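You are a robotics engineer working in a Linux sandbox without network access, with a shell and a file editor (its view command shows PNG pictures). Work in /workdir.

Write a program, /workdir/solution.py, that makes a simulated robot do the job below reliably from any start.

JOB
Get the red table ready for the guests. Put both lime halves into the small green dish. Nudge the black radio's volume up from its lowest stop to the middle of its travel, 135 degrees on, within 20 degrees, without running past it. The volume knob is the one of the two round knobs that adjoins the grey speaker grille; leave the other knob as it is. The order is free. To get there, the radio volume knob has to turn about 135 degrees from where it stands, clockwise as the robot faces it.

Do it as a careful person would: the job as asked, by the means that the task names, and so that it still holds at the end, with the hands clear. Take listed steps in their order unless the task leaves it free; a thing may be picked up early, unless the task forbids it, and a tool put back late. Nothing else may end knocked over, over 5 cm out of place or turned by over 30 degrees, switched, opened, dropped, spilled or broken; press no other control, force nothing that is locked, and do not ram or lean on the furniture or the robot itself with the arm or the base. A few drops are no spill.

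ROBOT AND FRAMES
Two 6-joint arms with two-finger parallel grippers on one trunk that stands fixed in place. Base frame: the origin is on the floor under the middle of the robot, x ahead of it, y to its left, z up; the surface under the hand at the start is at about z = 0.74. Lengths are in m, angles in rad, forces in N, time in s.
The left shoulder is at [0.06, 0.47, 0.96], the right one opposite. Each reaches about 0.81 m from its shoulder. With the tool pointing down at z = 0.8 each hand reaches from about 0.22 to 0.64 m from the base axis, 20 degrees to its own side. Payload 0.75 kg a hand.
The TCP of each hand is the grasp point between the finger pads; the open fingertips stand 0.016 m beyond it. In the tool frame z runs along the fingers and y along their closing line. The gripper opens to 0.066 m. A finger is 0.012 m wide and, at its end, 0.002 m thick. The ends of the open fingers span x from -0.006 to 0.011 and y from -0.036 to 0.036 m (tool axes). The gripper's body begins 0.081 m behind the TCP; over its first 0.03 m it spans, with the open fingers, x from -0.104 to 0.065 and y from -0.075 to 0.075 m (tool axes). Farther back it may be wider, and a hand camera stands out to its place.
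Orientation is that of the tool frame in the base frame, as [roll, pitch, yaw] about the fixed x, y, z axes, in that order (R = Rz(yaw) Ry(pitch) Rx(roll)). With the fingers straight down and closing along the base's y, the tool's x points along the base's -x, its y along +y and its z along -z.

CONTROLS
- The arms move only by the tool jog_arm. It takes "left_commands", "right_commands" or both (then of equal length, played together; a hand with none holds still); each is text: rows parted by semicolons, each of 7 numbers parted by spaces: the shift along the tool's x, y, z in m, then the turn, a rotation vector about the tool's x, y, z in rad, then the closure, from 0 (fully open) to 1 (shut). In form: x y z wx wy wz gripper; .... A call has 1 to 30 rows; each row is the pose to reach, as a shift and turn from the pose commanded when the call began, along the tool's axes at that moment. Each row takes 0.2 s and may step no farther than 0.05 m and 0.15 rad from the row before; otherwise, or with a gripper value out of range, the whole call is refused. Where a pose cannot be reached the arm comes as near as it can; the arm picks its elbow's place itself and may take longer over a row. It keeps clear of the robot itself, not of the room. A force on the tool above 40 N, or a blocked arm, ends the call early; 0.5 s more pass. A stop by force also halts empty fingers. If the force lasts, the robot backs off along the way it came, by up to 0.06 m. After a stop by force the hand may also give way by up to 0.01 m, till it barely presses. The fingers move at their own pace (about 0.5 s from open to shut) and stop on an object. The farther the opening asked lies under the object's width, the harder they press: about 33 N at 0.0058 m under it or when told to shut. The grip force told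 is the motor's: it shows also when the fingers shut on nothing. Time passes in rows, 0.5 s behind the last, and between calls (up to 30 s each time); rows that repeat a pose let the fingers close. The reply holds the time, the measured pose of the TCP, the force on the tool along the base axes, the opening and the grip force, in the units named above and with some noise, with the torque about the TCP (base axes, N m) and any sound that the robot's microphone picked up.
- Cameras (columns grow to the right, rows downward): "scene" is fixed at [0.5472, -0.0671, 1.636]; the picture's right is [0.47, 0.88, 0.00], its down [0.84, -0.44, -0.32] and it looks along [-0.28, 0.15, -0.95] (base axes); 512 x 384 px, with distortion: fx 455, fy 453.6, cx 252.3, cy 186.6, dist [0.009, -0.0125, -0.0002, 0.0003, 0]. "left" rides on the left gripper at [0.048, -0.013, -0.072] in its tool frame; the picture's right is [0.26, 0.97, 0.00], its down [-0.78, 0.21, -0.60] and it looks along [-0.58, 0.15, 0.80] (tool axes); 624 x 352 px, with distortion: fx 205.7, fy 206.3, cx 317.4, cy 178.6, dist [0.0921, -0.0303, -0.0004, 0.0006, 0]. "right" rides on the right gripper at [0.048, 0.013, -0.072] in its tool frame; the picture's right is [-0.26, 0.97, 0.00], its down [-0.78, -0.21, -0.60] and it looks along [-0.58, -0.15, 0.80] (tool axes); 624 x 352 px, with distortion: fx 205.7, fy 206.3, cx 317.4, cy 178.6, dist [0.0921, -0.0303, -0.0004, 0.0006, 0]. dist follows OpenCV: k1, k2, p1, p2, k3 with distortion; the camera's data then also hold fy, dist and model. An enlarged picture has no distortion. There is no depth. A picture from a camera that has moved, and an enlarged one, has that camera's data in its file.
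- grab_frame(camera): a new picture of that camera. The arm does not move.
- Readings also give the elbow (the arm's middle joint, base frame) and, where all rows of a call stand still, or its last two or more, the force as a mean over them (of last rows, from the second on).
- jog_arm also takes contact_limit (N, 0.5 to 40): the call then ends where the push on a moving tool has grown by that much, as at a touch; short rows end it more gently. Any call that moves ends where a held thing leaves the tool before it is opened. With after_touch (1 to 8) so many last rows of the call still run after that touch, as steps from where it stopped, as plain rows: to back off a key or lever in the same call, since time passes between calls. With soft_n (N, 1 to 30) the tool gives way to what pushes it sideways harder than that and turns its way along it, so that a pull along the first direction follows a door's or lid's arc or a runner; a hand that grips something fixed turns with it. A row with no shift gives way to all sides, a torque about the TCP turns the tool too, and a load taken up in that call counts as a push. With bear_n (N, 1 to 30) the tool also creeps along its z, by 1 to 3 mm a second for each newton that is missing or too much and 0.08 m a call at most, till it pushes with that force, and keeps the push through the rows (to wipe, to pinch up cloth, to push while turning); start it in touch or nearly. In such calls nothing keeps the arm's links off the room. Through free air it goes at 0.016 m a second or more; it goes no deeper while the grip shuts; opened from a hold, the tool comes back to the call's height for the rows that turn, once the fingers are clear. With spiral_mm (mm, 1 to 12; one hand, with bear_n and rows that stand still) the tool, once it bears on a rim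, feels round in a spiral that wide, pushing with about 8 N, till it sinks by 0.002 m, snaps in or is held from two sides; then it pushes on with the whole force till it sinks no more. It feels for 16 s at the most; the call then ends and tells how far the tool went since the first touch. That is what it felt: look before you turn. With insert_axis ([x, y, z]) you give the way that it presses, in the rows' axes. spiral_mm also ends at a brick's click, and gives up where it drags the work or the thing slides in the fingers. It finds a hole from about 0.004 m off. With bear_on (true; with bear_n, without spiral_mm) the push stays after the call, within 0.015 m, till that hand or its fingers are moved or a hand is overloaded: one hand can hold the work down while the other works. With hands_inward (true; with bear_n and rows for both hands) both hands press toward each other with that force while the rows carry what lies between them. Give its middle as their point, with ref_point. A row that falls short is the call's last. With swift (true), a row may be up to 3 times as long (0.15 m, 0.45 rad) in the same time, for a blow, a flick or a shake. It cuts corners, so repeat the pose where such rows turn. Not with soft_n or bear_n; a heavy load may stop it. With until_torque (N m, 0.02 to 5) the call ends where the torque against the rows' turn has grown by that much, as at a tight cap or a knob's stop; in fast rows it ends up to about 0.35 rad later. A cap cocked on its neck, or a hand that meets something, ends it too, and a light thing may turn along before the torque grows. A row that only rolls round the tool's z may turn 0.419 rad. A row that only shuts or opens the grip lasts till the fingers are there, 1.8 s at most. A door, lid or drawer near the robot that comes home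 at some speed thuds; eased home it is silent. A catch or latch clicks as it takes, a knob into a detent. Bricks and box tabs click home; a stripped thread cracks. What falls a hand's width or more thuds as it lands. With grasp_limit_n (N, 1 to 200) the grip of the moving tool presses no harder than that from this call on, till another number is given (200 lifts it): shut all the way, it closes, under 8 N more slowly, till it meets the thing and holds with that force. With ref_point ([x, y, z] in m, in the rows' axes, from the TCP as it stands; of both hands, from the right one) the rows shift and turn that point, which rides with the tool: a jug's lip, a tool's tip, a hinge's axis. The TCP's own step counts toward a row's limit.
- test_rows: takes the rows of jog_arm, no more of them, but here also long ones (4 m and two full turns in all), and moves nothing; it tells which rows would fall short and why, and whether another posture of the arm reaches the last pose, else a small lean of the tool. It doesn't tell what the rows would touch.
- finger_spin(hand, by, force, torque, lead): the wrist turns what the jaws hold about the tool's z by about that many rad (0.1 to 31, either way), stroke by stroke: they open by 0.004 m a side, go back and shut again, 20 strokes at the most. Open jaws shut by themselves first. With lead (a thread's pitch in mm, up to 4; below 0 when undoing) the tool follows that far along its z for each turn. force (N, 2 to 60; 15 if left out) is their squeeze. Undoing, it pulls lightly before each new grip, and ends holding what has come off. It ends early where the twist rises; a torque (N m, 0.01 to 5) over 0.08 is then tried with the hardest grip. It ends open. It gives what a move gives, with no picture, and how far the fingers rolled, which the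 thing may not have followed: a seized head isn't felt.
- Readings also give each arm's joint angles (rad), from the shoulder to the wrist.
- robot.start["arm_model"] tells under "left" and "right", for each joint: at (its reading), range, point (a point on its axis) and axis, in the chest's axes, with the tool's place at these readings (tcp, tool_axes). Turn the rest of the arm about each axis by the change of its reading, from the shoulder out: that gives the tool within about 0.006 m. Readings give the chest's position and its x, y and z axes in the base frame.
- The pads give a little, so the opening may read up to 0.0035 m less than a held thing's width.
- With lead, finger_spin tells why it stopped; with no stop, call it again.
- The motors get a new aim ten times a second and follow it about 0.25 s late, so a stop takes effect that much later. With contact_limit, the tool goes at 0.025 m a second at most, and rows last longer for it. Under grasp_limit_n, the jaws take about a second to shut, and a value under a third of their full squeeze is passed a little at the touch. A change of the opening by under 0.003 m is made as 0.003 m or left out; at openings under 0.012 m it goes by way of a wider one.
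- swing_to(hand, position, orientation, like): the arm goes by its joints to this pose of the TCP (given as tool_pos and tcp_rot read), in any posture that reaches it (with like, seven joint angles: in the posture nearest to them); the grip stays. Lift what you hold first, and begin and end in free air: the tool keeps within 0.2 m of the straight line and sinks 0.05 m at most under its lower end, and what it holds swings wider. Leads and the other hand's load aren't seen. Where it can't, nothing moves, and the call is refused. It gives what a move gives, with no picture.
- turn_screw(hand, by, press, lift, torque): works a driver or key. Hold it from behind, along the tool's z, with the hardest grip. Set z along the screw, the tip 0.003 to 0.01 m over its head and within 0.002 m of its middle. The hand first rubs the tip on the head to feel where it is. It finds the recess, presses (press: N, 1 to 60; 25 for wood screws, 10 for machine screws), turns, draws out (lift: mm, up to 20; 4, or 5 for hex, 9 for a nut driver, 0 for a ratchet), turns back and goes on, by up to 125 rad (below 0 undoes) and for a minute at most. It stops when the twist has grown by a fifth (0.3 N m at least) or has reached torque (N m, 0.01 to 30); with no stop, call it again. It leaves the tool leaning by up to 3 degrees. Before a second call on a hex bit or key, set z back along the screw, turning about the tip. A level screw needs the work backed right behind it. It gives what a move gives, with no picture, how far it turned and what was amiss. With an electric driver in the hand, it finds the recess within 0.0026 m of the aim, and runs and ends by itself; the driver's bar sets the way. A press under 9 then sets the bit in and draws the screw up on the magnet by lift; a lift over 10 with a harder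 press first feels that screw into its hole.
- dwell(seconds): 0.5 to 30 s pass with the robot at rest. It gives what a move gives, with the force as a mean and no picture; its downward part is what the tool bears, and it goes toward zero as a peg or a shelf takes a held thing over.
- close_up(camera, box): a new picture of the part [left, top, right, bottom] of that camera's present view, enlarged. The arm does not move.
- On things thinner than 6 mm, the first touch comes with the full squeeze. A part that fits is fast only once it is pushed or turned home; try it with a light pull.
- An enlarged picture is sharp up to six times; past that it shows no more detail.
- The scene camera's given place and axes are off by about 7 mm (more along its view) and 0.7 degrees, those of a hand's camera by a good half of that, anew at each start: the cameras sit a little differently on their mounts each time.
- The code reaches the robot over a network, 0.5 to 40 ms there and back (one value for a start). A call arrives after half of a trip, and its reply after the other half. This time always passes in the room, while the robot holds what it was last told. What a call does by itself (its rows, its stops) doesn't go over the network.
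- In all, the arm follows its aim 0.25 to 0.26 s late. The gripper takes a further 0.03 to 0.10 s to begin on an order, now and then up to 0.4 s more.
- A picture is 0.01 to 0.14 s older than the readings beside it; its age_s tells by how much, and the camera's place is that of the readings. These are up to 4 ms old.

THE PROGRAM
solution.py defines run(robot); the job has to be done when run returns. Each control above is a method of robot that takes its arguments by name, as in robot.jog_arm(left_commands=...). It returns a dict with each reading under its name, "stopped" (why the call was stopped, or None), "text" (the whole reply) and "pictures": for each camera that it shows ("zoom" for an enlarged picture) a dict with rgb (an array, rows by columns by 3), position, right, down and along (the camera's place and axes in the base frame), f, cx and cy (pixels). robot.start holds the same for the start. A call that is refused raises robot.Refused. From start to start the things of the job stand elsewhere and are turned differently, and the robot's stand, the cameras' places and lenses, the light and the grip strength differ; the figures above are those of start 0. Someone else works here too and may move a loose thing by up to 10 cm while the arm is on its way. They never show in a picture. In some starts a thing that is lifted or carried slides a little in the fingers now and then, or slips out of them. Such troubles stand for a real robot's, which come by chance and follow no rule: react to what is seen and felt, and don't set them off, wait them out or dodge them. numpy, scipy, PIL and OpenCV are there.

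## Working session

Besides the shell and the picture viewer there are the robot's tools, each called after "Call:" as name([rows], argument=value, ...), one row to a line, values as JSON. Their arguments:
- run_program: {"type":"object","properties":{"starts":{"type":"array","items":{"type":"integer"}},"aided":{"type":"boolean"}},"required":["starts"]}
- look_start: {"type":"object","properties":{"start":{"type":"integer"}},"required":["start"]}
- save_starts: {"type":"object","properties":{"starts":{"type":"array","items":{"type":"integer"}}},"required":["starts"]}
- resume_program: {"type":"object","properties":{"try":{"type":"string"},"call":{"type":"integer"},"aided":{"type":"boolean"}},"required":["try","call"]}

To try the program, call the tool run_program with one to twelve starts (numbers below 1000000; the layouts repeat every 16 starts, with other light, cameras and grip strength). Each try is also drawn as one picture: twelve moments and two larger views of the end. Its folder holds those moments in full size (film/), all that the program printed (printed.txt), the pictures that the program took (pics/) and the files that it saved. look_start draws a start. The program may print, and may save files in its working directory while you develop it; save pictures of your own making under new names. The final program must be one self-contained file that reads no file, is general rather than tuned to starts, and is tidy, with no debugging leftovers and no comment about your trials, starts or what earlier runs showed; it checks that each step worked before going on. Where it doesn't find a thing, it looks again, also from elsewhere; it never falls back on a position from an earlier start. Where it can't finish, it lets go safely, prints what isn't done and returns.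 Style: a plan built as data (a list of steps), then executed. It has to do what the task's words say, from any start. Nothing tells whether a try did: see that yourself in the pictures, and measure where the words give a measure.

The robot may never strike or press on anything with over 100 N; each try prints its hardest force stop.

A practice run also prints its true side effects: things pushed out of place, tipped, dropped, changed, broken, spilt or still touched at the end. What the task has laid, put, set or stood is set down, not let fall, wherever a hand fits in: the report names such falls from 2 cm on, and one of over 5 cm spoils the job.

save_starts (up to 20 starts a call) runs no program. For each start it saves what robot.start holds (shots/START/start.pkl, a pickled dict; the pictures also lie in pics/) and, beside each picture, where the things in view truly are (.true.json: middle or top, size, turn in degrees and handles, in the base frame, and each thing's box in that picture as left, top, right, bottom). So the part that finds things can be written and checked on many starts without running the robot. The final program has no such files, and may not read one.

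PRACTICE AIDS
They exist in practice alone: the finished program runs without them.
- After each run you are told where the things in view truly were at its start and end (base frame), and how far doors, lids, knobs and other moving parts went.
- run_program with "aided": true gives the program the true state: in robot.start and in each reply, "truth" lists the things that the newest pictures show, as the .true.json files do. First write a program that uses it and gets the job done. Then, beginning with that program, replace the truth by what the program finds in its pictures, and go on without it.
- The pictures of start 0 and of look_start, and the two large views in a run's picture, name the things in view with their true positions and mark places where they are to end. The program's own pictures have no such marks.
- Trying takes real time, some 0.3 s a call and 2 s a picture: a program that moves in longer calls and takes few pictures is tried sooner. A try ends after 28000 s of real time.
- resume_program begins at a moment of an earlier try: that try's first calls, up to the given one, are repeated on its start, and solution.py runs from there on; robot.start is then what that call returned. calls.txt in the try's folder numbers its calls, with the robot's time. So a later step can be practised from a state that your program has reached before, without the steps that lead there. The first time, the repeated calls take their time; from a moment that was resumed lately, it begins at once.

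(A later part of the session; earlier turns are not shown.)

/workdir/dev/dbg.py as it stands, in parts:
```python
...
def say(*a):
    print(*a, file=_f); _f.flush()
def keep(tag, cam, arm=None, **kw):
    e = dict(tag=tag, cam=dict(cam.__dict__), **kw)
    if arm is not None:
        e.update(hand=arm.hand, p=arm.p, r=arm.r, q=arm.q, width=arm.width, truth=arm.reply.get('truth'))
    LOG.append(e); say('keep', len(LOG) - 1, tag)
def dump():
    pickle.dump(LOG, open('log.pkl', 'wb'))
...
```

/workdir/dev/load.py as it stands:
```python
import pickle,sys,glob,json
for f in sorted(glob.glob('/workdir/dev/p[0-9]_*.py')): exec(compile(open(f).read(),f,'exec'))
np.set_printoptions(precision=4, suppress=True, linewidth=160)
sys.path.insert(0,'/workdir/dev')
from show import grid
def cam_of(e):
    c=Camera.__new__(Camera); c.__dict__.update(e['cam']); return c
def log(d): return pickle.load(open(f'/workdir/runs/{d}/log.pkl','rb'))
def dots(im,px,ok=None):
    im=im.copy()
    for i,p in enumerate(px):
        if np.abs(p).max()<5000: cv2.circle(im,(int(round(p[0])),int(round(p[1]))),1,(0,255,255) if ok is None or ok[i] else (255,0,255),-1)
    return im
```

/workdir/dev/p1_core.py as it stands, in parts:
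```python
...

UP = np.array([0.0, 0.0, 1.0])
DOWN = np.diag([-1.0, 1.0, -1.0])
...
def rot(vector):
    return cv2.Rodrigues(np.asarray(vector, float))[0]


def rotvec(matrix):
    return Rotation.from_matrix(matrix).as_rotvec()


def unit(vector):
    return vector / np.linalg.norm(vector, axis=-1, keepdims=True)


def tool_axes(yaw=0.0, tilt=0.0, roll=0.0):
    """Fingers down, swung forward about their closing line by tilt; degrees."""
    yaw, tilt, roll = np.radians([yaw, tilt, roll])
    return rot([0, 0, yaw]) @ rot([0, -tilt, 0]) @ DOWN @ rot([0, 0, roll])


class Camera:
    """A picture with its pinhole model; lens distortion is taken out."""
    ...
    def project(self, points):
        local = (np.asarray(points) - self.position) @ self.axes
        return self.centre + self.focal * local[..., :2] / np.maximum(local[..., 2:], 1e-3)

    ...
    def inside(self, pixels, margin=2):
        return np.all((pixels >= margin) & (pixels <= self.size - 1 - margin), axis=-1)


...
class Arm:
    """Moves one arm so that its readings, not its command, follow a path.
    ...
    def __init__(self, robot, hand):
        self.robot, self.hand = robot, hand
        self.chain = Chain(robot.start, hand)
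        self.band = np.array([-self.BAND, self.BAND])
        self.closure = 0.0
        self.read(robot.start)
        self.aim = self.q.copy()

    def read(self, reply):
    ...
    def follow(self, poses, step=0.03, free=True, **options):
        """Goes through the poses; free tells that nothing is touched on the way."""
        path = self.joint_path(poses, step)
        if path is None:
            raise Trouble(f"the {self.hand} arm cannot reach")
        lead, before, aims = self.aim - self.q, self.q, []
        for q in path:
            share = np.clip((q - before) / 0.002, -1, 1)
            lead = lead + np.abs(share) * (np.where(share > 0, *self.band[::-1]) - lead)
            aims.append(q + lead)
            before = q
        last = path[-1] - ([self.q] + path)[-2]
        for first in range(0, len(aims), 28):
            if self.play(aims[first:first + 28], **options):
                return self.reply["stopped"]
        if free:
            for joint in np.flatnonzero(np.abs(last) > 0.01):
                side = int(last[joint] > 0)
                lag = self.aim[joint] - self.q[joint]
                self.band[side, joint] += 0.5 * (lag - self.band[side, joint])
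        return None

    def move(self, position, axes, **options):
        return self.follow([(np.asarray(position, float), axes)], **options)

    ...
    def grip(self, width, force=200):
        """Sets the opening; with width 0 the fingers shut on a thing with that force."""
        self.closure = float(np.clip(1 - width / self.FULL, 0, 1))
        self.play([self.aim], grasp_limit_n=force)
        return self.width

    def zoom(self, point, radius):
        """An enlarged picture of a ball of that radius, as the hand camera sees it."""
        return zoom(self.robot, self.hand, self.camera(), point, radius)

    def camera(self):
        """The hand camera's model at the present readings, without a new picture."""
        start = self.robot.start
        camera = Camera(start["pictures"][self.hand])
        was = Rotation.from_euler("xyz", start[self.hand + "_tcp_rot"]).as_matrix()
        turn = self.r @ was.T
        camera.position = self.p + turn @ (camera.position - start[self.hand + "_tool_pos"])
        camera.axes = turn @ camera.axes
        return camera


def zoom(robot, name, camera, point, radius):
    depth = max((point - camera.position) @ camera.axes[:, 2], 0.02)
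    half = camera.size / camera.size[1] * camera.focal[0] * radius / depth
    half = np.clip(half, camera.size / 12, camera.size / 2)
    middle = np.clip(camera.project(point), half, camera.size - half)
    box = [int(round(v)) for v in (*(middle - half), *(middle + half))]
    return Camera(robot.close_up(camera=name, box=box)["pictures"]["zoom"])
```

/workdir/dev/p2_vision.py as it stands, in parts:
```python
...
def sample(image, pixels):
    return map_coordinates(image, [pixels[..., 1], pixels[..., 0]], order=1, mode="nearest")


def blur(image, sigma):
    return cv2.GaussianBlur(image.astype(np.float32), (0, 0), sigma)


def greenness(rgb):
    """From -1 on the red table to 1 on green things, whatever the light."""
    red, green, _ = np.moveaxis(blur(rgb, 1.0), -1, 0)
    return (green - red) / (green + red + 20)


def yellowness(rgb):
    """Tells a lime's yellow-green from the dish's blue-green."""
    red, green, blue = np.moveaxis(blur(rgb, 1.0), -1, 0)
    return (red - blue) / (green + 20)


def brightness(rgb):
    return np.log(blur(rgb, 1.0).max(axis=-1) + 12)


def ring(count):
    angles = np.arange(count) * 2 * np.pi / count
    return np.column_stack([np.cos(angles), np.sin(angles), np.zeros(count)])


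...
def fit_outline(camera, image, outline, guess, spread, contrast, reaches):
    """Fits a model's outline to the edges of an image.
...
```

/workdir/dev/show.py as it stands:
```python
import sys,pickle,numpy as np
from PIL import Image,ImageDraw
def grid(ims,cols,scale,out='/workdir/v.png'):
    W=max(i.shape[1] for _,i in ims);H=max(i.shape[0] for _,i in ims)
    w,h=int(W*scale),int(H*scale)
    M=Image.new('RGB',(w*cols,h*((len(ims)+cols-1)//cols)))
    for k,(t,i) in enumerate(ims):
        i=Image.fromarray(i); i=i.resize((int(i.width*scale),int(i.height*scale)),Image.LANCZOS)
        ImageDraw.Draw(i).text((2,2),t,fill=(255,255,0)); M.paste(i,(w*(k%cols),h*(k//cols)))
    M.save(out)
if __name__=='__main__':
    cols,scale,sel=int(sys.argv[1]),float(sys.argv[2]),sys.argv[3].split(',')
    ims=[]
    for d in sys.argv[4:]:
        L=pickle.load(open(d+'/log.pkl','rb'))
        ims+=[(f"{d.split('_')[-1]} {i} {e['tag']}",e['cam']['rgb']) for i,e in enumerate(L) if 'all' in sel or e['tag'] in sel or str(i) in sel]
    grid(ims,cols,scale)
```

View /workdir/v.png

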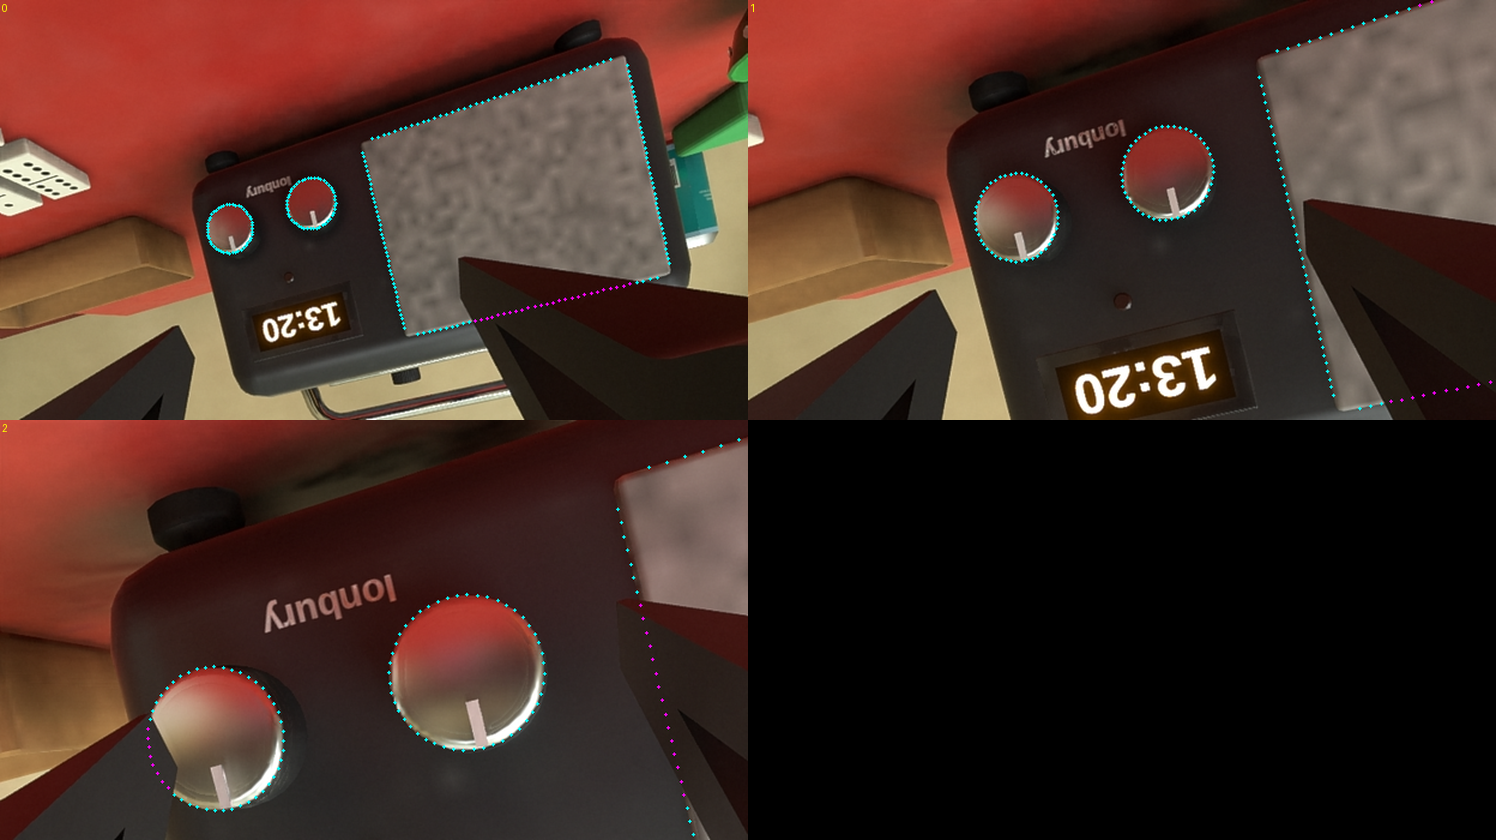

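```bash
cd /workdir; cat >> dev/p2_vision.py <<'E'


def limeness(rgb):
    """High on lime, low on both the red table and the blue-green dish."""
    return np.minimum(2 * greenness(rgb) + 0.3, yellowness(rgb))


def round_spots(camera, image, middle, half, radius, contrast, count):
    """Likely centres of bright discs on the level of middle, best first."""
    pitch = radius / 16
    steps = np.arange(-half, half, pitch)
    points = middle + np.stack(np.meshgrid(steps, steps, [0.0], indexing="ij"), -1)[:, :, 0]
    pixels = camera.project(points)
    view = blur(sample(image, pixels), 0.8)
    slope = np.array(np.gradient(view)) * camera.inside(pixels)
    slope /= np.hypot(*slope) + contrast / 3
    offsets = np.mgrid[-22:23, -22:23].astype(np.float32)
    distance = np.hypot(*offsets) + 1e-6
    votes = np.zeros_like(view)
    for size in (14.0, 15.5, 17.0, 18.5):
        band = np.exp(-0.5 * (distance - size) ** 2)
        kernels = -offsets / distance * band / band.sum()
        votes = np.maximum(votes, sum(cv2.filter2D(s.astype(np.float32), -1, k)
                                      for s, k in zip(slope, kernels)))
    peaks = np.argwhere((votes == cv2.dilate(votes, np.ones((13, 13)))) & (votes > 0.1))
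    peaks = sorted(peaks, key=lambda peak: -votes[tuple(peak)])
    return [points[tuple(peak)] for peak in peaks[:count]]


def with_directions(points):
    tangent = unit(np.roll(points, -1, axis=0) - np.roll(points, 1, axis=0))
    return points, (unit(points - points.mean(axis=0)), tangent)


def lime_outline(centre, eye, dome=1.0):
    """The silhouette of a half whose cut face has that centre; dome is up (1) or down (-1)."""
    scale = np.array([LIME_RADIUS, LIME_RADIUS, dome * LIME_HEIGHT])
    view = (eye - centre) / scale
    across = unit(np.cross(view, [0.0, 1.0, 0.0]))
    points = ring(48)[:, :2] @ np.array([across, np.cross(unit(view), across)])
    points = view / (view @ view) + points * np.sqrt(max(1 - 1 / (view @ view), 0.01))
    points[:, 2] = np.maximum(points[:, 2], 0)
    return with_directions(centre + unit(points) * scale)


def disc_mean(camera, image, centre, radius):
    points = np.vstack([centre + ring(16) * radius * part for part in (0.45, 0.65, 0.85)])
    return float(np.median(sample(image, camera.project(points))))


def find_limes(camera, middle, half, depth_spread, least=0.6):
    """Lime halves around middle as (centre of the cut face, share of the outline seen)."""
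    image, green = limeness(camera.rgb), greenness(camera.rgb)
    found = []
    for spot in round_spots(camera, image, middle + 0.003 * UP, half, LIME_RADIUS, 0.1, 6):
        if disc_mean(camera, image, spot, LIME_RADIUS) < 0.15:
            continue
        centre, seen = fit_outline(camera, image, lambda c: lime_outline(c, camera.position),
                                   spot - 0.003 * UP, [0.02, 0.02, depth_spread], 0.06,
                                   (0.006, 0.004, 0.002))
        if (seen.mean() >= least and disc_mean(camera, green, centre, LIME_RADIUS) > 0
                and all(np.linalg.norm(centre - other) > 0.012 for other, _ in found)):
            found.append((centre, seen.mean()))
    return sorted(found, key=lambda lime: -lime[1])


def find_dish(camera, middle, half, depth_spread, least=0.5):
    """The centre of the dish's rim and the share of the rim seen, or None."""
    image = greenness(camera.rgb)
    found = []
    for spot in round_spots(camera, image, middle, half, DISH_RADIUS, 0.1, 3):
        centre, seen = fit_outline(camera, image, lambda c: with_directions(c + ring(64) * DISH_RADIUS),
                                   spot, [0.03, 0.03, depth_spread], 0.12, (0.010, 0.005, 0.003))
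        wall = sample(image, camera.project(centre + ring(64) * 0.85 * DISH_RADIUS))
        if seen.mean() >= least and np.median(wall[seen]) > 0.15:
            found.append((centre, seen.mean()))
    return max(found, key=lambda dish: dish[1], default=None)


def mount_error(camera, position, axes, width):
    """How far the hand camera sits from its stated place, from the fingertips' corners."""
    red = blur(camera.rgb[..., 0], 0.8)
    rows, tips = [], []
    for side in (-1, 1):
        tip = position + axes @ [TIP_HALF_WIDTH, side * width / 2, TIP_LENGTH]
        pixel = camera.project(tip)
        columns, lines = np.meshgrid(*map(np.arange, camera.size))
        scale = np.linalg.norm(camera.project(tip + 0.001 * axes[:, 1]) - pixel)
        window = np.hypot(columns - pixel[0], lines - pixel[1]) < 20 * scale
        if window.sum() < 500:
            return None
        dark, light = np.percentile(red[window], [3, 60])
        mask = (window & (red < dark + 0.55 * (light - dark))).astype(np.uint8)
        count, labels, stats, _ = cv2.connectedComponentsWithStats(
            cv2.morphologyEx(mask, cv2.MORPH_OPEN, np.ones((3, 3))))
        if count < 2:
            return None
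        finger = np.argwhere(labels == 1 + stats[1:, cv2.CC_STAT_AREA].argmax())[:, ::-1]
        toward = unit(camera.project(tip + axes @ [0.002, -side * 0.001, 0]) - pixel)
        corner = finger[np.argsort(finger @ toward)[-4:]].mean(axis=0) + 1.5 * toward
        ray = camera.rays(corner)
        rows.append(np.eye(3) - np.outer(ray, ray))
        tips.append(rows[-1] @ (tip - camera.position))
    error = np.linalg.lstsq(np.vstack(rows), np.concatenate(tips), rcond=None)[0]
    misfit = np.linalg.norm(np.vstack(rows) @ error - np.concatenate(tips))
    return (axes.T @ error, misfit) if misfit < 0.0012 and np.linalg.norm(error) < 0.018 else None


def panel_model():
    """Outlines of the volume knob, the other knob and the grille, in the radio's frame."""
    circle = ring(48)[:, [2, 0, 1]]
    points = [circle * KNOB_RADIUS, circle * KNOB_RADIUS - [0, KNOB_SPACING, 0]]
    tangents = [np.cross([1, 0, 0], circle)] * 2
    for corner, following in zip(GRILLE, np.roll(GRILLE, -1, axis=0)):
        points.append(corner + np.linspace(0.05, 0.95, 30)[:, None] * (following - corner))
        tangents.append(np.tile(unit(following - corner), (30, 1)))
    tangents = np.vstack(tangents)
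    return np.vstack(points), np.cross(tangents, [1, 0, 0]), tangents


def fit_panel(camera, knob, axes, shift_spread, turn_spread, reaches):
    """Refines the radio's frame; also tells how much of each of its three outlines is seen."""
    points, outward, tangents = panel_model()

    def outline(values):
        turn = (rot(values[3:]) @ axes).T
        return values[:3] + points @ turn, (outward @ turn, tangents @ turn)

    values, seen = fit_outline(camera, brightness(camera.rgb), outline, np.r_[knob, 0, 0, 0],
                               np.repeat([shift_spread, turn_spread], 3), 0.12, reaches)
    return values[:3], rot(values[3:]) @ axes, np.array([s.mean() for s in np.split(seen, [48, 96])])


def grey_quadrangles(camera):
    """Four-cornered grey patches on a darker ground."""
    grey = blur(camera.rgb.min(axis=-1), 1.5)
    found = []
    for level in np.geomspace(14, 170, 16):
        mask = cv2.morphologyEx((grey > level).astype(np.uint8), cv2.MORPH_OPEN, np.ones((5, 5)))
        for contour in cv2.findContours(mask, cv2.RETR_LIST, cv2.CHAIN_APPROX_SIMPLE)[0]:
            hull, area = cv2.convexHull(contour), cv2.contourArea(contour)
            if area < 1000 or area < 0.7 * cv2.contourArea(hull):
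                continue
            corners = cv2.approxPolyDP(hull, 0.04 * cv2.arcLength(hull, True), True)[:, 0].astype(float)
            if len(corners) == 4 and all(np.abs(corners.mean(0) - f.mean(0)).max() > 1.5 for f in found):
                found.append(corners)
    return found


def find_radio(camera):
    """The radio's frame from its grille and the two knobs beside it, or None."""
    found = []
    for corners in grey_quadrangles(camera):
        rays = camera.rays(corners)
        way = unit(rays.mean(axis=0))
        if abs(way[2]) > 0.9:
            continue
        left = unit(np.cross(UP, way))
        order = np.argsort(np.arctan2(rays @ np.cross(way, left), rays @ left))
        corners, rays = corners[order], rays[order]
        distance = np.linalg.norm(GRILLE[2] - GRILLE[0]) / np.linalg.norm(rays[2] - rays[0])
        start = camera.position + distance * way - GRILLE.mean(axis=0)

        def residuals(values):
            pixels = camera.project(values[:3] + GRILLE @ rot(values[3:]).T)
            return np.r_[(pixels - corners).ravel() / 2, values[3:] / [0.08, 0.08, 0.5]]

        fit = least_squares(residuals, np.r_[start, 0, 0, 0], x_scale=0.05, max_nfev=30)
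        if fit.cost < 40 and abs(fit.x[2] - TABLE - KNOB_HEIGHT) < 0.07:
            knob, axes, seen = fit_panel(camera, fit.x[:3], rot(fit.x[3:]), 0.03, 0.1,
                                         (0.008, 0.005, 0.003))
            if seen.min() > 0.55:
                found.append((knob, axes, seen))
    return max(found, key=lambda radio: radio[2].sum(), default=None)


def pointer_angle(camera, knob, axes):
    """Degrees clockwise from upright of the pale line on a knob's face, and how well it stands out."""
    image = np.log(blur(camera.rgb.min(axis=-1), 0.8) + 15)
    angles = np.arange(-90.0, 270.0)
    sine, cosine = np.sin(np.radians(angles)), np.cos(np.radians(angles))
    along = np.column_stack([0 * sine, -sine, cosine])[:, None] @ axes.T
    across = np.column_stack([0 * sine, cosine, sine])[:, None] @ axes.T
    line = knob - POINTER_RISE * axes[:, 0] + np.linspace(0.0050, 0.0095, 10)[:, None] * along

    def strip(offset):
        return sample(image, camera.project(line + offset * across))

    middle = (strip(-0.0006) + strip(0.0) + strip(0.0006)) / 3
    ridge = (middle - np.maximum(strip(-0.0020), strip(0.0020))).mean(axis=1)
    best = ridge.argmax()
    near = np.abs(angles - angles[best]) < 25
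    weights = np.maximum(ridge - 0.5 * ridge[best], 0) * near + 1e-12
    return float(weights @ angles / weights.sum()), float(ridge[best] - max(ridge[~near].max(), 0))
E
python3 - <<'E'
s=open('/workdir/dev/p1_core.py').read()
s=s.replace('''UP = np.array''','''TABLE = 0.74
LIME_RADIUS, LIME_HEIGHT = 0.0208, 0.019
DISH_RADIUS, DISH_HEIGHT, DISH_FLOOR = 0.048, 0.041, 0.004
TIP_LENGTH, TIP_HALF_WIDTH = 0.016, 0.006

# The radio's frame: origin in the volume knob's face, x into the radio, z up.
KNOB_RADIUS, KNOB_SPACING, KNOB_HEIGHT, POINTER_RISE = 0.0131, 0.0468, 0.056, 0.001
GRILLE = np.array([[0.0136, 0.0324, -0.0276], [0.0136, 0.1634, -0.0276],
                   [0.0136, 0.1634, 0.0808], [0.0136, 0.0324, 0.0808]])

UP = np.array''',1)
open('/workdir/dev/p1_core.py','w').write(s)
E
cat > dev/an5.py <<'E'
exec(open('dev/load.py').read())
import time
for i in range(16):
    s=pickle.load(open(f'shots/{i}/start.pkl','rb'))
    T=json.load(open(f'shots/{i}/pics/000_scene.true.json'))['things']
    c=Camera(s['pictures']['scene']); t=time.time()
    li=find_limes(c,np.array([0.45,0,TABLE]),0.38,0.002,0.3); d=find_dish(c,np.array([0.45,0,TABLE+DISH_HEIGHT]),0.38,0.002,0.3)
    tl=[np.array(t['centre']) for t in T if t['name']=='lime half']; td=[np.array(t['centre']) for t in T if t['name']=='lime dish'][0]
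    print(i,[(min(((p-q)[:2]*1000 for q in tl),key=np.linalg.norm).round().tolist(),round(float(s),2)) for p,s in li],d and (((d[0]-td)[:2]*1000).round().tolist(),round(float(d[1]),2)),round(time.time()-t,1))
L=log('004_start0')
for i,e in enumerate(L):
    c=cam_of(e)
    if e['tag'] in('tips','lime') and e['width']>0.03: print(i,'mount',mount_error(c,e['p'],e['r'],e['width']))
    if e['tag'] in('lime','held'): print(i,[(p,round(float(s),2)) for p,s in find_limes(c,(e['at']-[0,0,0.01]) if e['tag']=='lime' else e['p']+0.016*e['r'][:,2],0.06,0.03,0.3)],e['p']+0.016*e['r'][:,2])
    if e['tag'] in('dish',): print(i,find_dish(c,e['at']+[0,0,0.021],0.08,0.03,0.2),[(p,round(float(s),2)) for p,s in find_limes(c,e['at']-[0,0,0.01],0.06,0.01,0.3)])
    if e['tag']=='radio':
        r=find_radio(c) if i==23 else fit_panel(c,r[0],r[1],0.02,0.02,(0.008,0.004,0.002))
        print(i,r[0],r[2],pointer_angle(c,r[0],r[1]))
E
python3 dev/an5.py
```

```text
0 [([3.0, 0.0], 1.0), ([1.0, -1.0], 1.0)] ([2.0, -2.0], 1.0) 0.5
1 [([-4.0, 9.0], 1.0), ([-5.0, 6.0], 0.85)] ([-4.0, 4.0], 1.0) 0.5
2 [([4.0, 8.0], 1.0), ([7.0, 7.0], 1.0)] ([11.0, 4.0], 1.0) 0.4
3 [([-11.0, 11.0], 1.0), ([-14.0, 12.0], 0.98)] ([-9.0, 10.0], 1.0) 0.5
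4 [([5.0, -7.0], 1.0), ([8.0, -3.0], 0.96)] ([6.0, -9.0], 0.64) 0.5
5 [([5.0, -2.0], 0.9), ([4.0, 1.0], 0.81)] ([4.0, -2.0], 1.0) 0.6
6 [([-8.0, 9.0], 1.0), ([-9.0, 9.0], 1.0), ([55.0, -100.0], 0.46)] ([-11.0, 5.0], 1.0) 0.5
7 [([22.0, -6.0], 1.0), ([25.0, -9.0], 1.0)] ([17.0, -7.0], 0.69) 0.5
8 [([-4.0, -9.0], 1.0), ([-5.0, -9.0], 1.0)] ([-10.0, -11.0], 1.0) 0.4
9 [([-6.0, 2.0], 0.98), ([-5.0, 4.0], 0.9)] ([-7.0, -4.0], 0.94) 0.5
10 [([2.0, 3.0], 1.0), ([2.0, 1.0], 0.92)] ([3.0, 2.0], 1.0) 0.4
11 [([-1.0, 3.0], 1.0), ([78.0, 66.0], 0.52)] ([0.0, 3.0], 1.0) 0.4
12 [([-0.0, -15.0], 1.0), ([-2.0, -12.0], 0.77)] ([1.0, -16.0], 1.0) 0.4
13 [([8.0, 13.0], 1.0), ([8.0, 10.0], 1.0)] ([9.0, 12.0], 0.67) 0.5
14 [([-19.0, -0.0], 0.6), ([-17.0, -6.0], 0.6)] ([-18.0, -5.0], 1.0) 0.7
15 [([-7.0, 4.0], 1.0), ([-7.0, 4.0], 1.0)] ([-5.0, 2.0], 0.53) 0.5
0 mount None
1 mount (array([ 0.0013, -0.002 , -0.0068]), np.float64(0.000279183310180715))
3 mount None
3 [(array([0.3456, 0.1113, 0.7313]), 1.0)] [0.3439 0.1127 0.8392]
4 mount (array([ 0.0014, -0.0019, -0.0077]), np.float64(0.00025351454675241964))
4 [(array([0.3493, 0.1128, 0.7304]), 1.0)] [0.3457 0.1101 0.7717]
5 mount (array([ 0.0013, -0.0019, -0.0075]), np.float64(0.0003224036458559927))
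5 [(array([0.3508, 0.1133, 0.732 ]), 0.98)] [0.3466 0.11   0.7476]
6 mount (array([ 0.001 , -0.0017, -0.0071]), np.float64(0.00033566882300721296))
6 [(array([0.3507, 0.1133, 0.7328]), 0.96)] [0.3451 0.1089 0.7429]
7 [(array([0.3507, 0.1105, 0.731 ]), 0.96)] [0.348  0.1086 0.7424]
8 [(array([0.3517, 0.1122, 0.7979]), 0.9)] [0.3488 0.1104 0.8089]
9 (array([0.5405, 0.1299, 0.7757]), np.float64(0.765625)) [(array([0.5426, 0.1337, 0.7945]), 0.52)]
10 (array([0.5408, 0.1319, 0.7731]), np.float64(0.5625)) [(array([0.5395, 0.1373, 0.7373]), 0.94)]
11 (array([0.5359, 0.1349, 0.7763]), np.float64(0.9375)) [(array([0.5348, 0.1384, 0.733 ]), 1.0)]
12 mount (array([ 0.0007, -0.0027, -0.0076]), np.float64(0.00024337383692620498))
12 [(array([ 0.4068, -0.0525,  0.7305]), 1.0)] [ 0.3863 -0.0368  0.8243]
13 mount (array([ 0.0009, -0.0029, -0.0079]), np.float64(0.00022236631021930282))
13 [(array([ 0.4101, -0.0533,  0.7319]), 1.0)] [ 0.3998 -0.049   0.7734]
14 mount (array([ 0.0005, -0.0026, -0.0076]), np.float64(0.00023684662565283954))
14 [(array([ 0.4106, -0.0523,  0.7344]), 1.0)] [ 0.4053 -0.0552  0.7496]
15 mount (array([ 0.0003, -0.0024, -0.0076]), np.float64(0.00044748278934329084))
15 [(array([ 0.4108, -0.0521,  0.7344]), 1.0)] [ 0.4063 -0.057   0.7453]
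16 [(array([ 0.4088, -0.0562,  0.7328]), 0.94)] [ 0.4057 -0.0576  0.7466]
17 [(array([ 0.4066, -0.0519,  0.7848]), 0.96)] [ 0.4034 -0.0539  0.7978]
18 (array([0.5383, 0.1366, 0.776 ]), np.float64(0.5)) [(array([0.5385, 0.1397, 0.7337]), 1.0), (array([0.5394, 0.1091, 0.7957]), 0.9)]
19 (array([0.5399, 0.1296, 0.7752]), np.float64(0.546875)) [(array([0.539 , 0.1351, 0.736 ]), 0.79), (array([0.5476, 0.1051, 0.7567]), 0.6)]
20 (array([0.5356, 0.1229, 0.7783]), np.float64(0.703125)) [(array([0.5365, 0.1296, 0.7345]), 0.71), (array([0.5426, 0.1114, 0.7457]), 0.65)]
22 mount (array([ 0.0075, -0.0029, -0.0122]), np.float64(8.671563223213843e-05))
23 [ 0.5189 -0.1373  0.8167] [1.     1.     0.8417] (2.7360384992552325, 0.8143237829208374)
24 [ 0.5178 -0.1382  0.8094] [1.   1.   0.35] (0.4692774649909077, 0.9096254110336304)
25 [ 0.5164 -0.1386  0.8063] [1.     0.8333 0.0833] (-0.04686587565265003, 0.681097686290741)
```

```bash
cd /workdir; python3 - <<'E'
s=open('/workdir/dev/p2_vision.py').read()
s=s.replace("red = blur(camera.rgb[..., 0], 0.8)","shade = blur(camera.rgb.max(axis=-1), 0.8)").replace("np.percentile(red[window]","np.percentile(shade[window]").replace("(red < dark + 0.55 *","(shade < dark + 0.38 *")
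open('/workdir/dev/p2_vision.py','w').write(s)
s=open('/workdir/dev/p1_core.py').read()
s=s.replace('''        self.closure = 0.0
''','''        self.closure = 0.0
        self.mount = np.zeros(3)
''')
s=s.replace('''        return zoom(self.robot, self.hand, self.camera(), point, radius)
''','''        camera = self.camera()
        picture = zoom(self.robot, self.hand, camera, point, radius)
        picture.position = picture.position + self.r @ self.mount
        return picture
''')
s=s.replace('''camera.position = self.p + turn @ (camera.position - start[self.hand + "_tool_pos"])''','''camera.position = (self.p + self.r @ self.mount
                           + turn @ (camera.position - start[self.hand + "_tool_pos"]))''')
s=s.replace('''                self.band[side, joint] += 0.5 * (lag - self.band[side, joint])''','''                self.band[side, joint] += 0.8 * (lag - self.band[side, joint])''')
open('/workdir/dev/p1_core.py','w').write(s)
E
cat dev/p1_core.py dev/p2_vision.py dev/dbg.py - > solution.py <<'E'
def kn(R):
    return [(t['name'][6:9],t.get('now'),t['centre'],t.get('yaw')) for t in R.reply['truth'] if t['name'] in('radio volume knob','radio')]
def run(robot):
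  try:
    s=robot.start
    R=Arm(robot,'right'); L=Arm(robot,'left')
    L.follow([(np.r_[L.p[:2],1.03],L.r),(np.array([0.27,0.42,1.03]),tool_axes())])
    R.follow([(np.r_[R.p[:2],1.03],R.r),(np.array([0.28,-0.1,1.0]),tool_axes()),(np.array([0.30,-0.1,0.88]),tool_axes(0,-10))])
    c=R.zoom(R.p+0.016*R.r[:,2],0.03); keep('tips',c,R); m=mount_error(c,R.p,R.r,R.width); say('mount',m)
    if m: R.mount=m[0]
    R.move([0.30,-0.15,0.95],tool_axes(0,58))
    c=R.zoom(np.array([0.52,-0.12,0.81]),0.16); keep('survey',c,R)
    knob,axes,seen=find_radio(c); say(knob,np.degrees(rotvec(axes)),seen)
    def pose(back,roll):
        ax=axes@tool_axes(0,62,roll)
        return knob+0.004*axes[:,0]-(0.0125+back)*ax[:,2],ax
    def look(rad,spread):
        nonlocal knob,axes
        c=R.zoom(knob+axes@[0,0.3*(rad-0.03),0],rad)
        k2,axes,seen=fit_panel(c,knob,axes,0.02,spread,(0.010,0.005,0.002))
        keep('knob',c,R,knob=k2,axes=axes)
        say('  dk',((k2-knob)*1000).round(1),np.degrees(rotvec(axes)).round(1),seen.round(2),'ptr',np.round(pointer_angle(c,k2,axes),2),'intool',((R.r.T@(k2-R.p))*1000).round(1),kn(R))
        knob=k2
    R.move(*pose(0.10,0)); look(0.09,0.05)
    R.move(*pose(0.04,0)); look(0.05,0.02)
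    R.grip(0.040)
    for i in range(3):
        R.move(*pose(0.02,-23),step=0.02); look(0.035,0.01)
        R.move(*pose(0.0,-23),step=0.01); look(0.035,0.01)
        R.grip(0,12)
        R.move(R.p,R.r@rot([0,0,np.radians(46)]),step=0.02,free=False); say(kn(R))
        R.grip(0.040); look(0.035,0.01)
        R.move(*pose(0.02,23),step=0.02)
    R.move(*pose(0.03,0),step=0.02); look(0.035,0.01)
    R.move(*pose(0.15,0))
    R.grip(0.066)
    sc=Camera(s['pictures']['scene'])
    for roll in (0,-90):
        R.move([0.42,-0.1,1.0],tool_axes(30,88,roll))
        keep('shape',zoom(robot,'scene',sc,R.p-0.08*R.r[:,2],0.14),R)
    R.move([0.35,-0.1,1.0],tool_axes(0,0,0))
    keep('shape',zoom(robot,'scene',sc,R.p-0.08*R.r[:,2],0.14),R)
    R.move([0.27,-0.42,1.03],tool_axes())
    keep('scene',Camera(robot.grab_frame(camera='scene')['pictures']['scene']),R)
  finally:
    dump()
E
```

```text
(no output)
```

Call:
run_program(starts=[15], aided=true)

```text
start 15: the program crashed; ended at 8 s after 5 calls; force stops 0; side effects: none; picture: runs/005_start15/film.png
truly, at the start (base frame, m): lime half middle [0.365, -0.088, 0.75], turned -62.0 degrees; lime dish middle [0.418, 0.123, 0.76], turned -10.0 degrees; lime half middle [0.279, -0.015, 0.75], turned -114.0 degrees; radio volume knob middle [0.461, -0.152, 0.796], turned to 0.0 degrees (shut 0.0, open 270.0); radio tuning knob middle [0.461, -0.199, 0.796], turned to 0.0 degrees (shut 0.0, open 270.0); radio middle [0.512, -0.1, 0.836], turned -90.0 degrees; domino 3-3 middle [0.31, -0.286, 0.744], turned 87.0 degrees; domino 1-3 middle [0.37, -0.286, 0.744], turned 91.0 degrees; domino 0-4 middle [0.25, -0.286, 0.744], turned 92.0 degrees; domino 1-6 middle [0.31, -0.32, 0.744], turned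 89.0 degrees; domino 1-2 middle [0.37, -0.32, 0.744], turned 93.0 degrees; domino 4-6 middle [0.25, -0.32, 0.744], turned 94.0 degrees; domino 6-6 middle [0.43, -0.286, 0.744], turned 86.0 degrees; domino 4-5 middle [0.31, -0.354, 0.744], turned 91.0 degrees; domino 0-1 middle [0.43, -0.32, 0.744], turned 88.0 degrees; domino 0-6 middle [0.37, -0.354, 0.744], turned 86.0 degrees
truly, at the end (base frame, m): lime half middle [0.365, -0.088, 0.75], turned -62.0 degrees; lime dish middle [0.418, 0.123, 0.76], turned -10.0 degrees; lime half middle [0.279, -0.015, 0.75], turned -114.0 degrees; radio volume knob middle [0.461, -0.152, 0.796], turned to 0.0 degrees (shut 0.0, open 270.0); radio tuning knob middle [0.461, -0.199, 0.796], turned to 0.0 degrees (shut 0.0, open 270.0); domino 3-3 middle [0.31, -0.286, 0.744], turned 87.0 degrees; radio middle [0.512, -0.1, 0.836], turned -90.0 degrees; domino 1-3 middle [0.37, -0.286, 0.744], turned 91.0 degrees; domino 1-6 middle [0.31, -0.32, 0.744], turned 89.0 degrees; domino 4-6 middle [0.25, -0.32, 0.744], turned 94.0 degrees; domino 1-2 middle [0.37, -0.32, 0.744], turned 93.0 degrees; domino 6-6 middle [0.43, -0.286, 0.744], turned 86.0 degrees; domino 4-5 middle [0.31, -0.354, 0.744], turned 91.0 degrees; domino 0-1 middle [0.43, -0.32, 0.744], turned 88.0 degrees; domino 0-0 middle [0.25, -0.354, 0.744], turned 87.0 degrees; domino 0-6 middle [0.37, -0.354, 0.744], turned 86.0 degrees
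truly, parts that move: radio volume knob turns from 0 (shut) to 270 (open) degrees: 0 at the start, 0 to 0 on the way, 0 at the end; radio tuning knob turns from 0 (shut) to 270 (open) degrees: 0 at the start, 0 to 0 on the way, 0 at the end
Traceback (most recent call last):
  File "solution.py", line 541, in run
    knob,axes,seen=find_radio(c); say(knob,np.degrees(rotvec(axes)),seen)
    ^^^^^^^^^^^^^^
TypeError: cannot unpack non-iterable NoneType object
```

```bash
cd /workdir; cat runs/005_start15/log.txt | cut -c1-160; python3 dev/show.py 2 1 all runs/005_start15
```

```text
left 3.1 to [0.27 0.42 1.03] err [-2.9  1.8 -1.7] [-0.6  0.  -0.2] F [10.6, -3.4, 3.6] w 0.066 0.2  {}
right 5.6 to [ 0.3  -0.1   0.88] err [ 0.6 -0.7  0.1] [-0.3  0.1 -0.1] F [2.2, 3.6, 7.4] w 0.066 0.1  {}
keep 0 tips
mount (array([-0.0009,  0.008 , -0.0048]), np.float64(1.903650077515349e-05))
right 8.4 to [ 0.3  -0.15  0.95] err [ 0.7 -1.  -2.7] [-0.5  0.2 -0.3] F [3.1, 5.5, 3.1] w 0.066 0.0  {}
keep 1 survey
```

View /workdir/v.png

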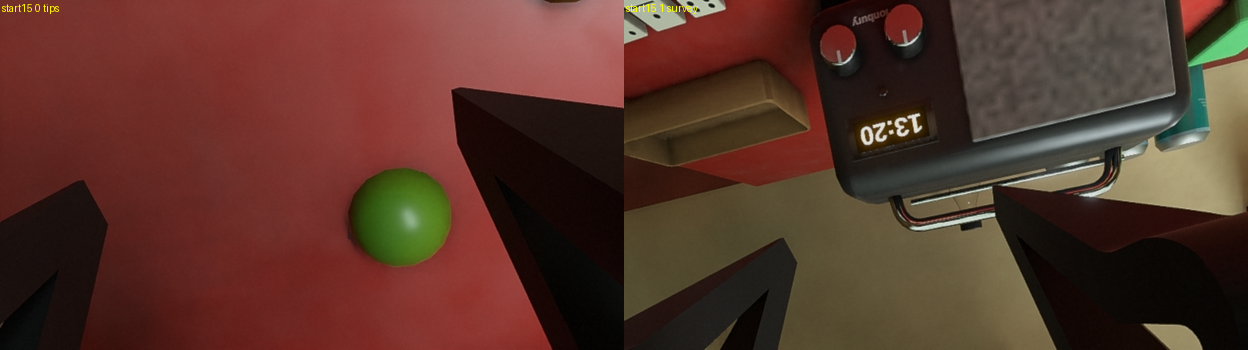

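```bash
cd /workdir; sed -i 's/R.move(\[0.30,-0.15,0.95\],tool_axes(0,58))/R.move([0.29,-0.14,0.925],tool_axes(0,50))/; s/0.81\]),0.16)/0.81]),0.18)/' solution.py
```

```text
(no output)
```

Call:
run_program(starts=[15], aided=true)

```text
start 15: the program ran to its end; ended at 62 s after 49 calls; force stops 0; side effects: none; picture: runs/006_start15/film.png
truly, at the start (base frame, m): lime half middle [0.365, -0.088, 0.75], turned -62.0 degrees; lime dish middle [0.418, 0.123, 0.76], turned -10.0 degrees; lime half middle [0.279, -0.015, 0.75], turned -114.0 degrees; radio volume knob middle [0.461, -0.152, 0.796], turned to 0.0 degrees (shut 0.0, open 270.0); radio tuning knob middle [0.461, -0.199, 0.796], turned to 0.0 degrees (shut 0.0, open 270.0); radio middle [0.512, -0.1, 0.836], turned -90.0 degrees; domino 3-3 middle [0.31, -0.286, 0.744], turned 87.0 degrees; domino 1-3 middle [0.37, -0.286, 0.744], turned 91.0 degrees; domino 0-4 middle [0.25, -0.286, 0.744], turned 92.0 degrees; domino 1-6 middle [0.31, -0.32, 0.744], turned 89.0 degrees; domino 1-2 middle [0.37, -0.32, 0.744], turned 93.0 degrees; domino 4-6 middle [0.25, -0.32, 0.744], turned 94.0 degrees; domino 6-6 middle [0.43, -0.286, 0.744], turned 86.0 degrees; domino 4-5 middle [0.31, -0.354, 0.744], turned 91.0 degrees; domino 0-1 middle [0.43, -0.32, 0.744], turned 88.0 degrees; domino 0-6 middle [0.37, -0.354, 0.744], turned 86.0 degrees
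truly, at the end (base frame, m): lime half middle [0.365, -0.088, 0.75], turned -62.0 degrees; lime dish middle [0.418, 0.123, 0.76], turned -10.0 degrees; lime half middle [0.279, -0.015, 0.75], turned -114.0 degrees; radio volume knob middle [0.461, -0.148, 0.796], turned to 118.1 degrees (shut 0.0, open 270.0); domino 2-6 middle [0.25, -0.422, 0.744], turned 91.0 degrees; domino 3-5 middle [0.25, -0.456, 0.744], turned 93.0 degrees; domino 2-4 middle [0.25, -0.388, 0.744], turned 89.0 degrees; domino 2-5 middle [0.31, -0.422, 0.744], turned 86.0 degrees; domino 2-3 middle [0.31, -0.456, 0.744], turned 88.0 degrees; domino 3-4 middle [0.31, -0.388, 0.744], turned 93.0 degrees; domino 0-3 middle [0.25, -0.49, 0.744], turned 86.0 degrees; domino 0-0 middle [0.25, -0.354, 0.744], turned 87.0 degrees; domino 1-1 middle [0.31, -0.49, 0.744], turned 90.0 degrees; domino 4-5 middle [0.31, -0.354, 0.744], turned 91.0 degrees; domino 4-4 middle [0.37, -0.422, 0.744], turned 90.0 degrees; domino 4-6 middle [0.25, -0.32, 0.744], turned 94.0 degrees
truly, parts that move: radio volume knob turns from 0 (shut) to 270 (open) degrees: 0 at the start, 0 to 118.2 on the way, 118.1 at the end; radio tuning knob turns from 0 (shut) to 270 (open) degrees: 0 at the start, 0 to 0 on the way, 0 at the end
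```

```bash
cd /workdir; grep -v keep runs/006_start15/log.txt | sed "s/  */ /g; s/{}//; s/'//g; s/to \[[^]]*\]//; s/right//; s/, None//; s/(vol, //" | cut -c1-190 | head -42; python3 dev/show.py 4 0.66 1,2,3,4,5,6,11,12,13,14,15,16,17 runs/006_start15
```

```text
left 3.0  err [-2.6 1.3 -1.9] [-0.5 0.1 -0.4] F [10.3, -2.8, 3.6] w 0.066 0.2 
 5.6  err [ 0.8 -0.2 -0.2] [-0.2 0.1 -0.2] F [2.9, 4.7, 7.9] w 0.066 0.1 
mount (array([-0.0009, 0.008 , -0.0046]), np.float64(1.0507499391158584e-06))
 8.2  err [ 0.6 -0.1 -2.6] [-0.3 0.1 -0.3] F [3.0, 5.7, 2.7] w 0.066 0.0 
[ 0.4463 -0.1376 0.7972] [1.467 1.0464 0.2244] [0.9583 1. 0.9 ]
 9.9  err [1.5 2.4 1.1] [ 0.4 -0.1 -0.1] F [-5.1, -11.6, 5.9] w 0.066 0.1 
 dk [ 0.6 -3.6 -3.6] [1.4 1. 0.6] [1. 1. 0.65] ptr [3.37 0.8 ] intool [ 6.4 -6.5 110.3] [0.0, [0.461, -0.152, 0.796]), (, None, [0.512, -0.1, 0.836], -90.0)]
 11.1  err [0.1 2.6 0.5] [ 0.3 0.1 -0.1] F [-7.8, -12.2, 6.8] w 0.066 0.0 
 dk [ 1.8 -2. 0.3] [1.2 1.1 0.7] [1. 0.73 0.31] ptr [2.06 1.01] intool [ 1.1 -4.6 50.5] [0.0, [0.461, -0.152, 0.796]), (, None, [0.512, -0.1, 0.836], -90.0)]
 12.1 grip (0.04,)  0.04 0.0 None [ 0.4065 -0.139 0.8186]
 13.8  err [0.3 0.6 0.4] [-0.5 -0.2 0.7] F [-6.5, -9.4, 7.5] w 0.04 0.0 
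 dk [-1.5 0.4 0.2] [1.3 0.9 1.5] [1. 0.75 0.12] ptr [-0.56 1. ] intool [ 2.9 0.9 27.4] [0.0, [0.461, -0.152, 0.796]), (, None, [0.512, -0.1, 0.836], -90.0)]
 14.8  err [-0.6 -0.2 -0.4] [0. 0.2 0.2] F [-8.9, -9.7, 7.0] w 0.04 0.0 
 dk [ 0.5 -0.5 0. ] [1.2 0.6 1.6] [0.9 0.69 0.14] ptr [-0.52 0.84] intool [ 1. -0. 9.7] [0.0, [0.461, -0.152, 0.796]), (, None, [0.512, -0.1, 0.836], -90.0)]
 16.5 grip (0, 12)  0.0289 9.4 None [ 0.4417 -0.1448 0.7994]
 19.2  err [0.8 0.7 0. ] [-1.3 -0.1 0.9] F [-3.2, -7.6, 5.5] w 0.0283 13.0 
[28.7, [0.46, -0.152, 0.796]), (, None, [0.512, -0.1, 0.836], -90.0)]
 20.1 grip (0.04,)  0.0404 0.1 None [ 0.4419 -0.1419 0.7996]
 dk [-0.1 -1.1 1. ] [1. 0.4 2.4] [0.9 0. 0.08] ptr [29.44 0.52] intool [-0.1 -3.1 7.1] [29.3, [0.461, -0.151, 0.796]), (, None, [0.512, -0.1, 0.836], -90.0)]
 21.1  err [-1.6 -1.4 -5.8] [ 0.2 0.7 -0.6] F [8.7, 11.3, -11.4] w 0.0404 0.1 
 24.0  err [-0.1 -1. -0.4] [-0. -0.3 0. ] F [6.6, 11.7, -12.7] w 0.0404 0.0 
 dk [-0.5 1.6 -0.9] [1. 0.4 1.9] [1. 0.81 0.14] ptr [28.69 1.06] intool [ 1.5 3.4 29. ] [29.3, [0.461, -0.151, 0.796]), (, None, [0.512, -0.1, 0.836], -90.0)]
 25.2  err [-1.5 -0.9 -1.7] [-0.1 0.1 0.3] F [-8.2, -10.8, 6.9] w 0.0404 0.0 
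 dk [ 0.2 -0.2 -0.2] [1. 0.2 1.7] [0.88 0.75 0.15] ptr [28.24 1. ] intool [-0.5 0.6 9.8] [29.3, [0.461, -0.151, 0.796]), (, None, [0.512, -0.1, 0.836], -90.0)]
 27.0 grip (0, 12)  0.0286 9.6 None [ 0.4404 -0.1448 0.7983]
 29.7  err [ 1.8 1.5 -0.1] [0.3 0.1 0. ] F [-6.1, -10.0, 8.7] w 0.0283 13.8 
[74.7, [0.46, -0.151, 0.796]), (, None, [0.512, -0.1, 0.836], -90.0)]
 31.5 grip (0.04,)  0.0403 0.0 None [ 0.442 -0.1433 0.7982]
 dk [ 0.3 -1.4 0.9] [0.9 0.1 2.2] [0.96 0. 0.1 ] ptr [74.03 0.6 ] intool [-0.3 -1.3 6.6] [74.7, [0.461, -0.151, 0.796]), (, None, [0.512, -0.099, 0.836], -90.0)]
 32.4  err [ 0.1 -3.4 -2.4] [ 0.7 0.2 -0.9] F [8.6, 10.3, -12.3] w 0.0403 0.1 
 35.2  err [-0.7 3.9 1.6] [ 0.4 -0.1 0.6] F [-0.6, -1.5, -8.5] w 0.0403 0.2 
 dk [-0.5 1.7 -0.6] [1.2 0.1 1.9] [1. 0.77 0.14] ptr [74.7 0.74] intool [ 4.5 -0.9 30.1] [74.7, [0.461, -0.151, 0.796]), (, None, [0.512, -0.099, 0.836], -90.0)]
 36.5  err [0.7 3.3 0.3] [-0.2 -0.1 0.6] F [-8.3, -9.5, 7.5] w 0.0403 0.2 
 dk [-0. -0.3 -0.4] [1.1 0.1 1.7] [0.88 0.69 0.17] ptr [74.31 0.82] intool [ 4.1 -2.2 8.4] [74.7, [0.461, -0.151, 0.796]), (, None, [0.512, -0.099, 0.836], -90.0)]
 38.5 grip (0, 12)  0.0289 9.8 None [ 0.4432 -0.1429 0.7997]
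 41.2  err [ 0.5 1.9 -0.2] [ 0.1 -0. 0.6] F [-2.9, -3.0, 4.9] w 0.0283 12.4 {heard: click}
[118.2, [0.461, -0.148, 0.796]), (, None, [0.514, -0.098, 0.836], -91.0)]
 43.0 grip (0.04,)  0.0402 0.0 None [ 0.443 -0.1408 0.7994]
 dk [1.2 1.6 1.2] [1. 0.1 1.8] [0.94 0. 0.11] ptr [117.52 0.48] intool [ 0.9 -1.3 6.8] [118.1, [0.461, -0.148, 0.796]), (, None, [0.514, -0.097, 0.836], -91.0)]
 44.0  err [ 0. -0.1 0.1] [0. 0.1 0. ] F [9.5, 11.1, -12.4] w 0.0402 0.1 
 45.7  err [-0.1 0.8 -0. ] [-0.2 -0.3 -0.1] F [6.5, 10.7, -11.2] w 0.0402 0.1 
 dk [-1.1 1.7 -0.2] [ 1.3 -0. 0.6] [1. 0.81 0.09] ptr [118.04 0.74] intool [ 2.7 1.1 38.2] [118.1, [0.461, -0.148, 0.796]), (, None, [0.514, -0.097, 0.836], -91.0)]
```

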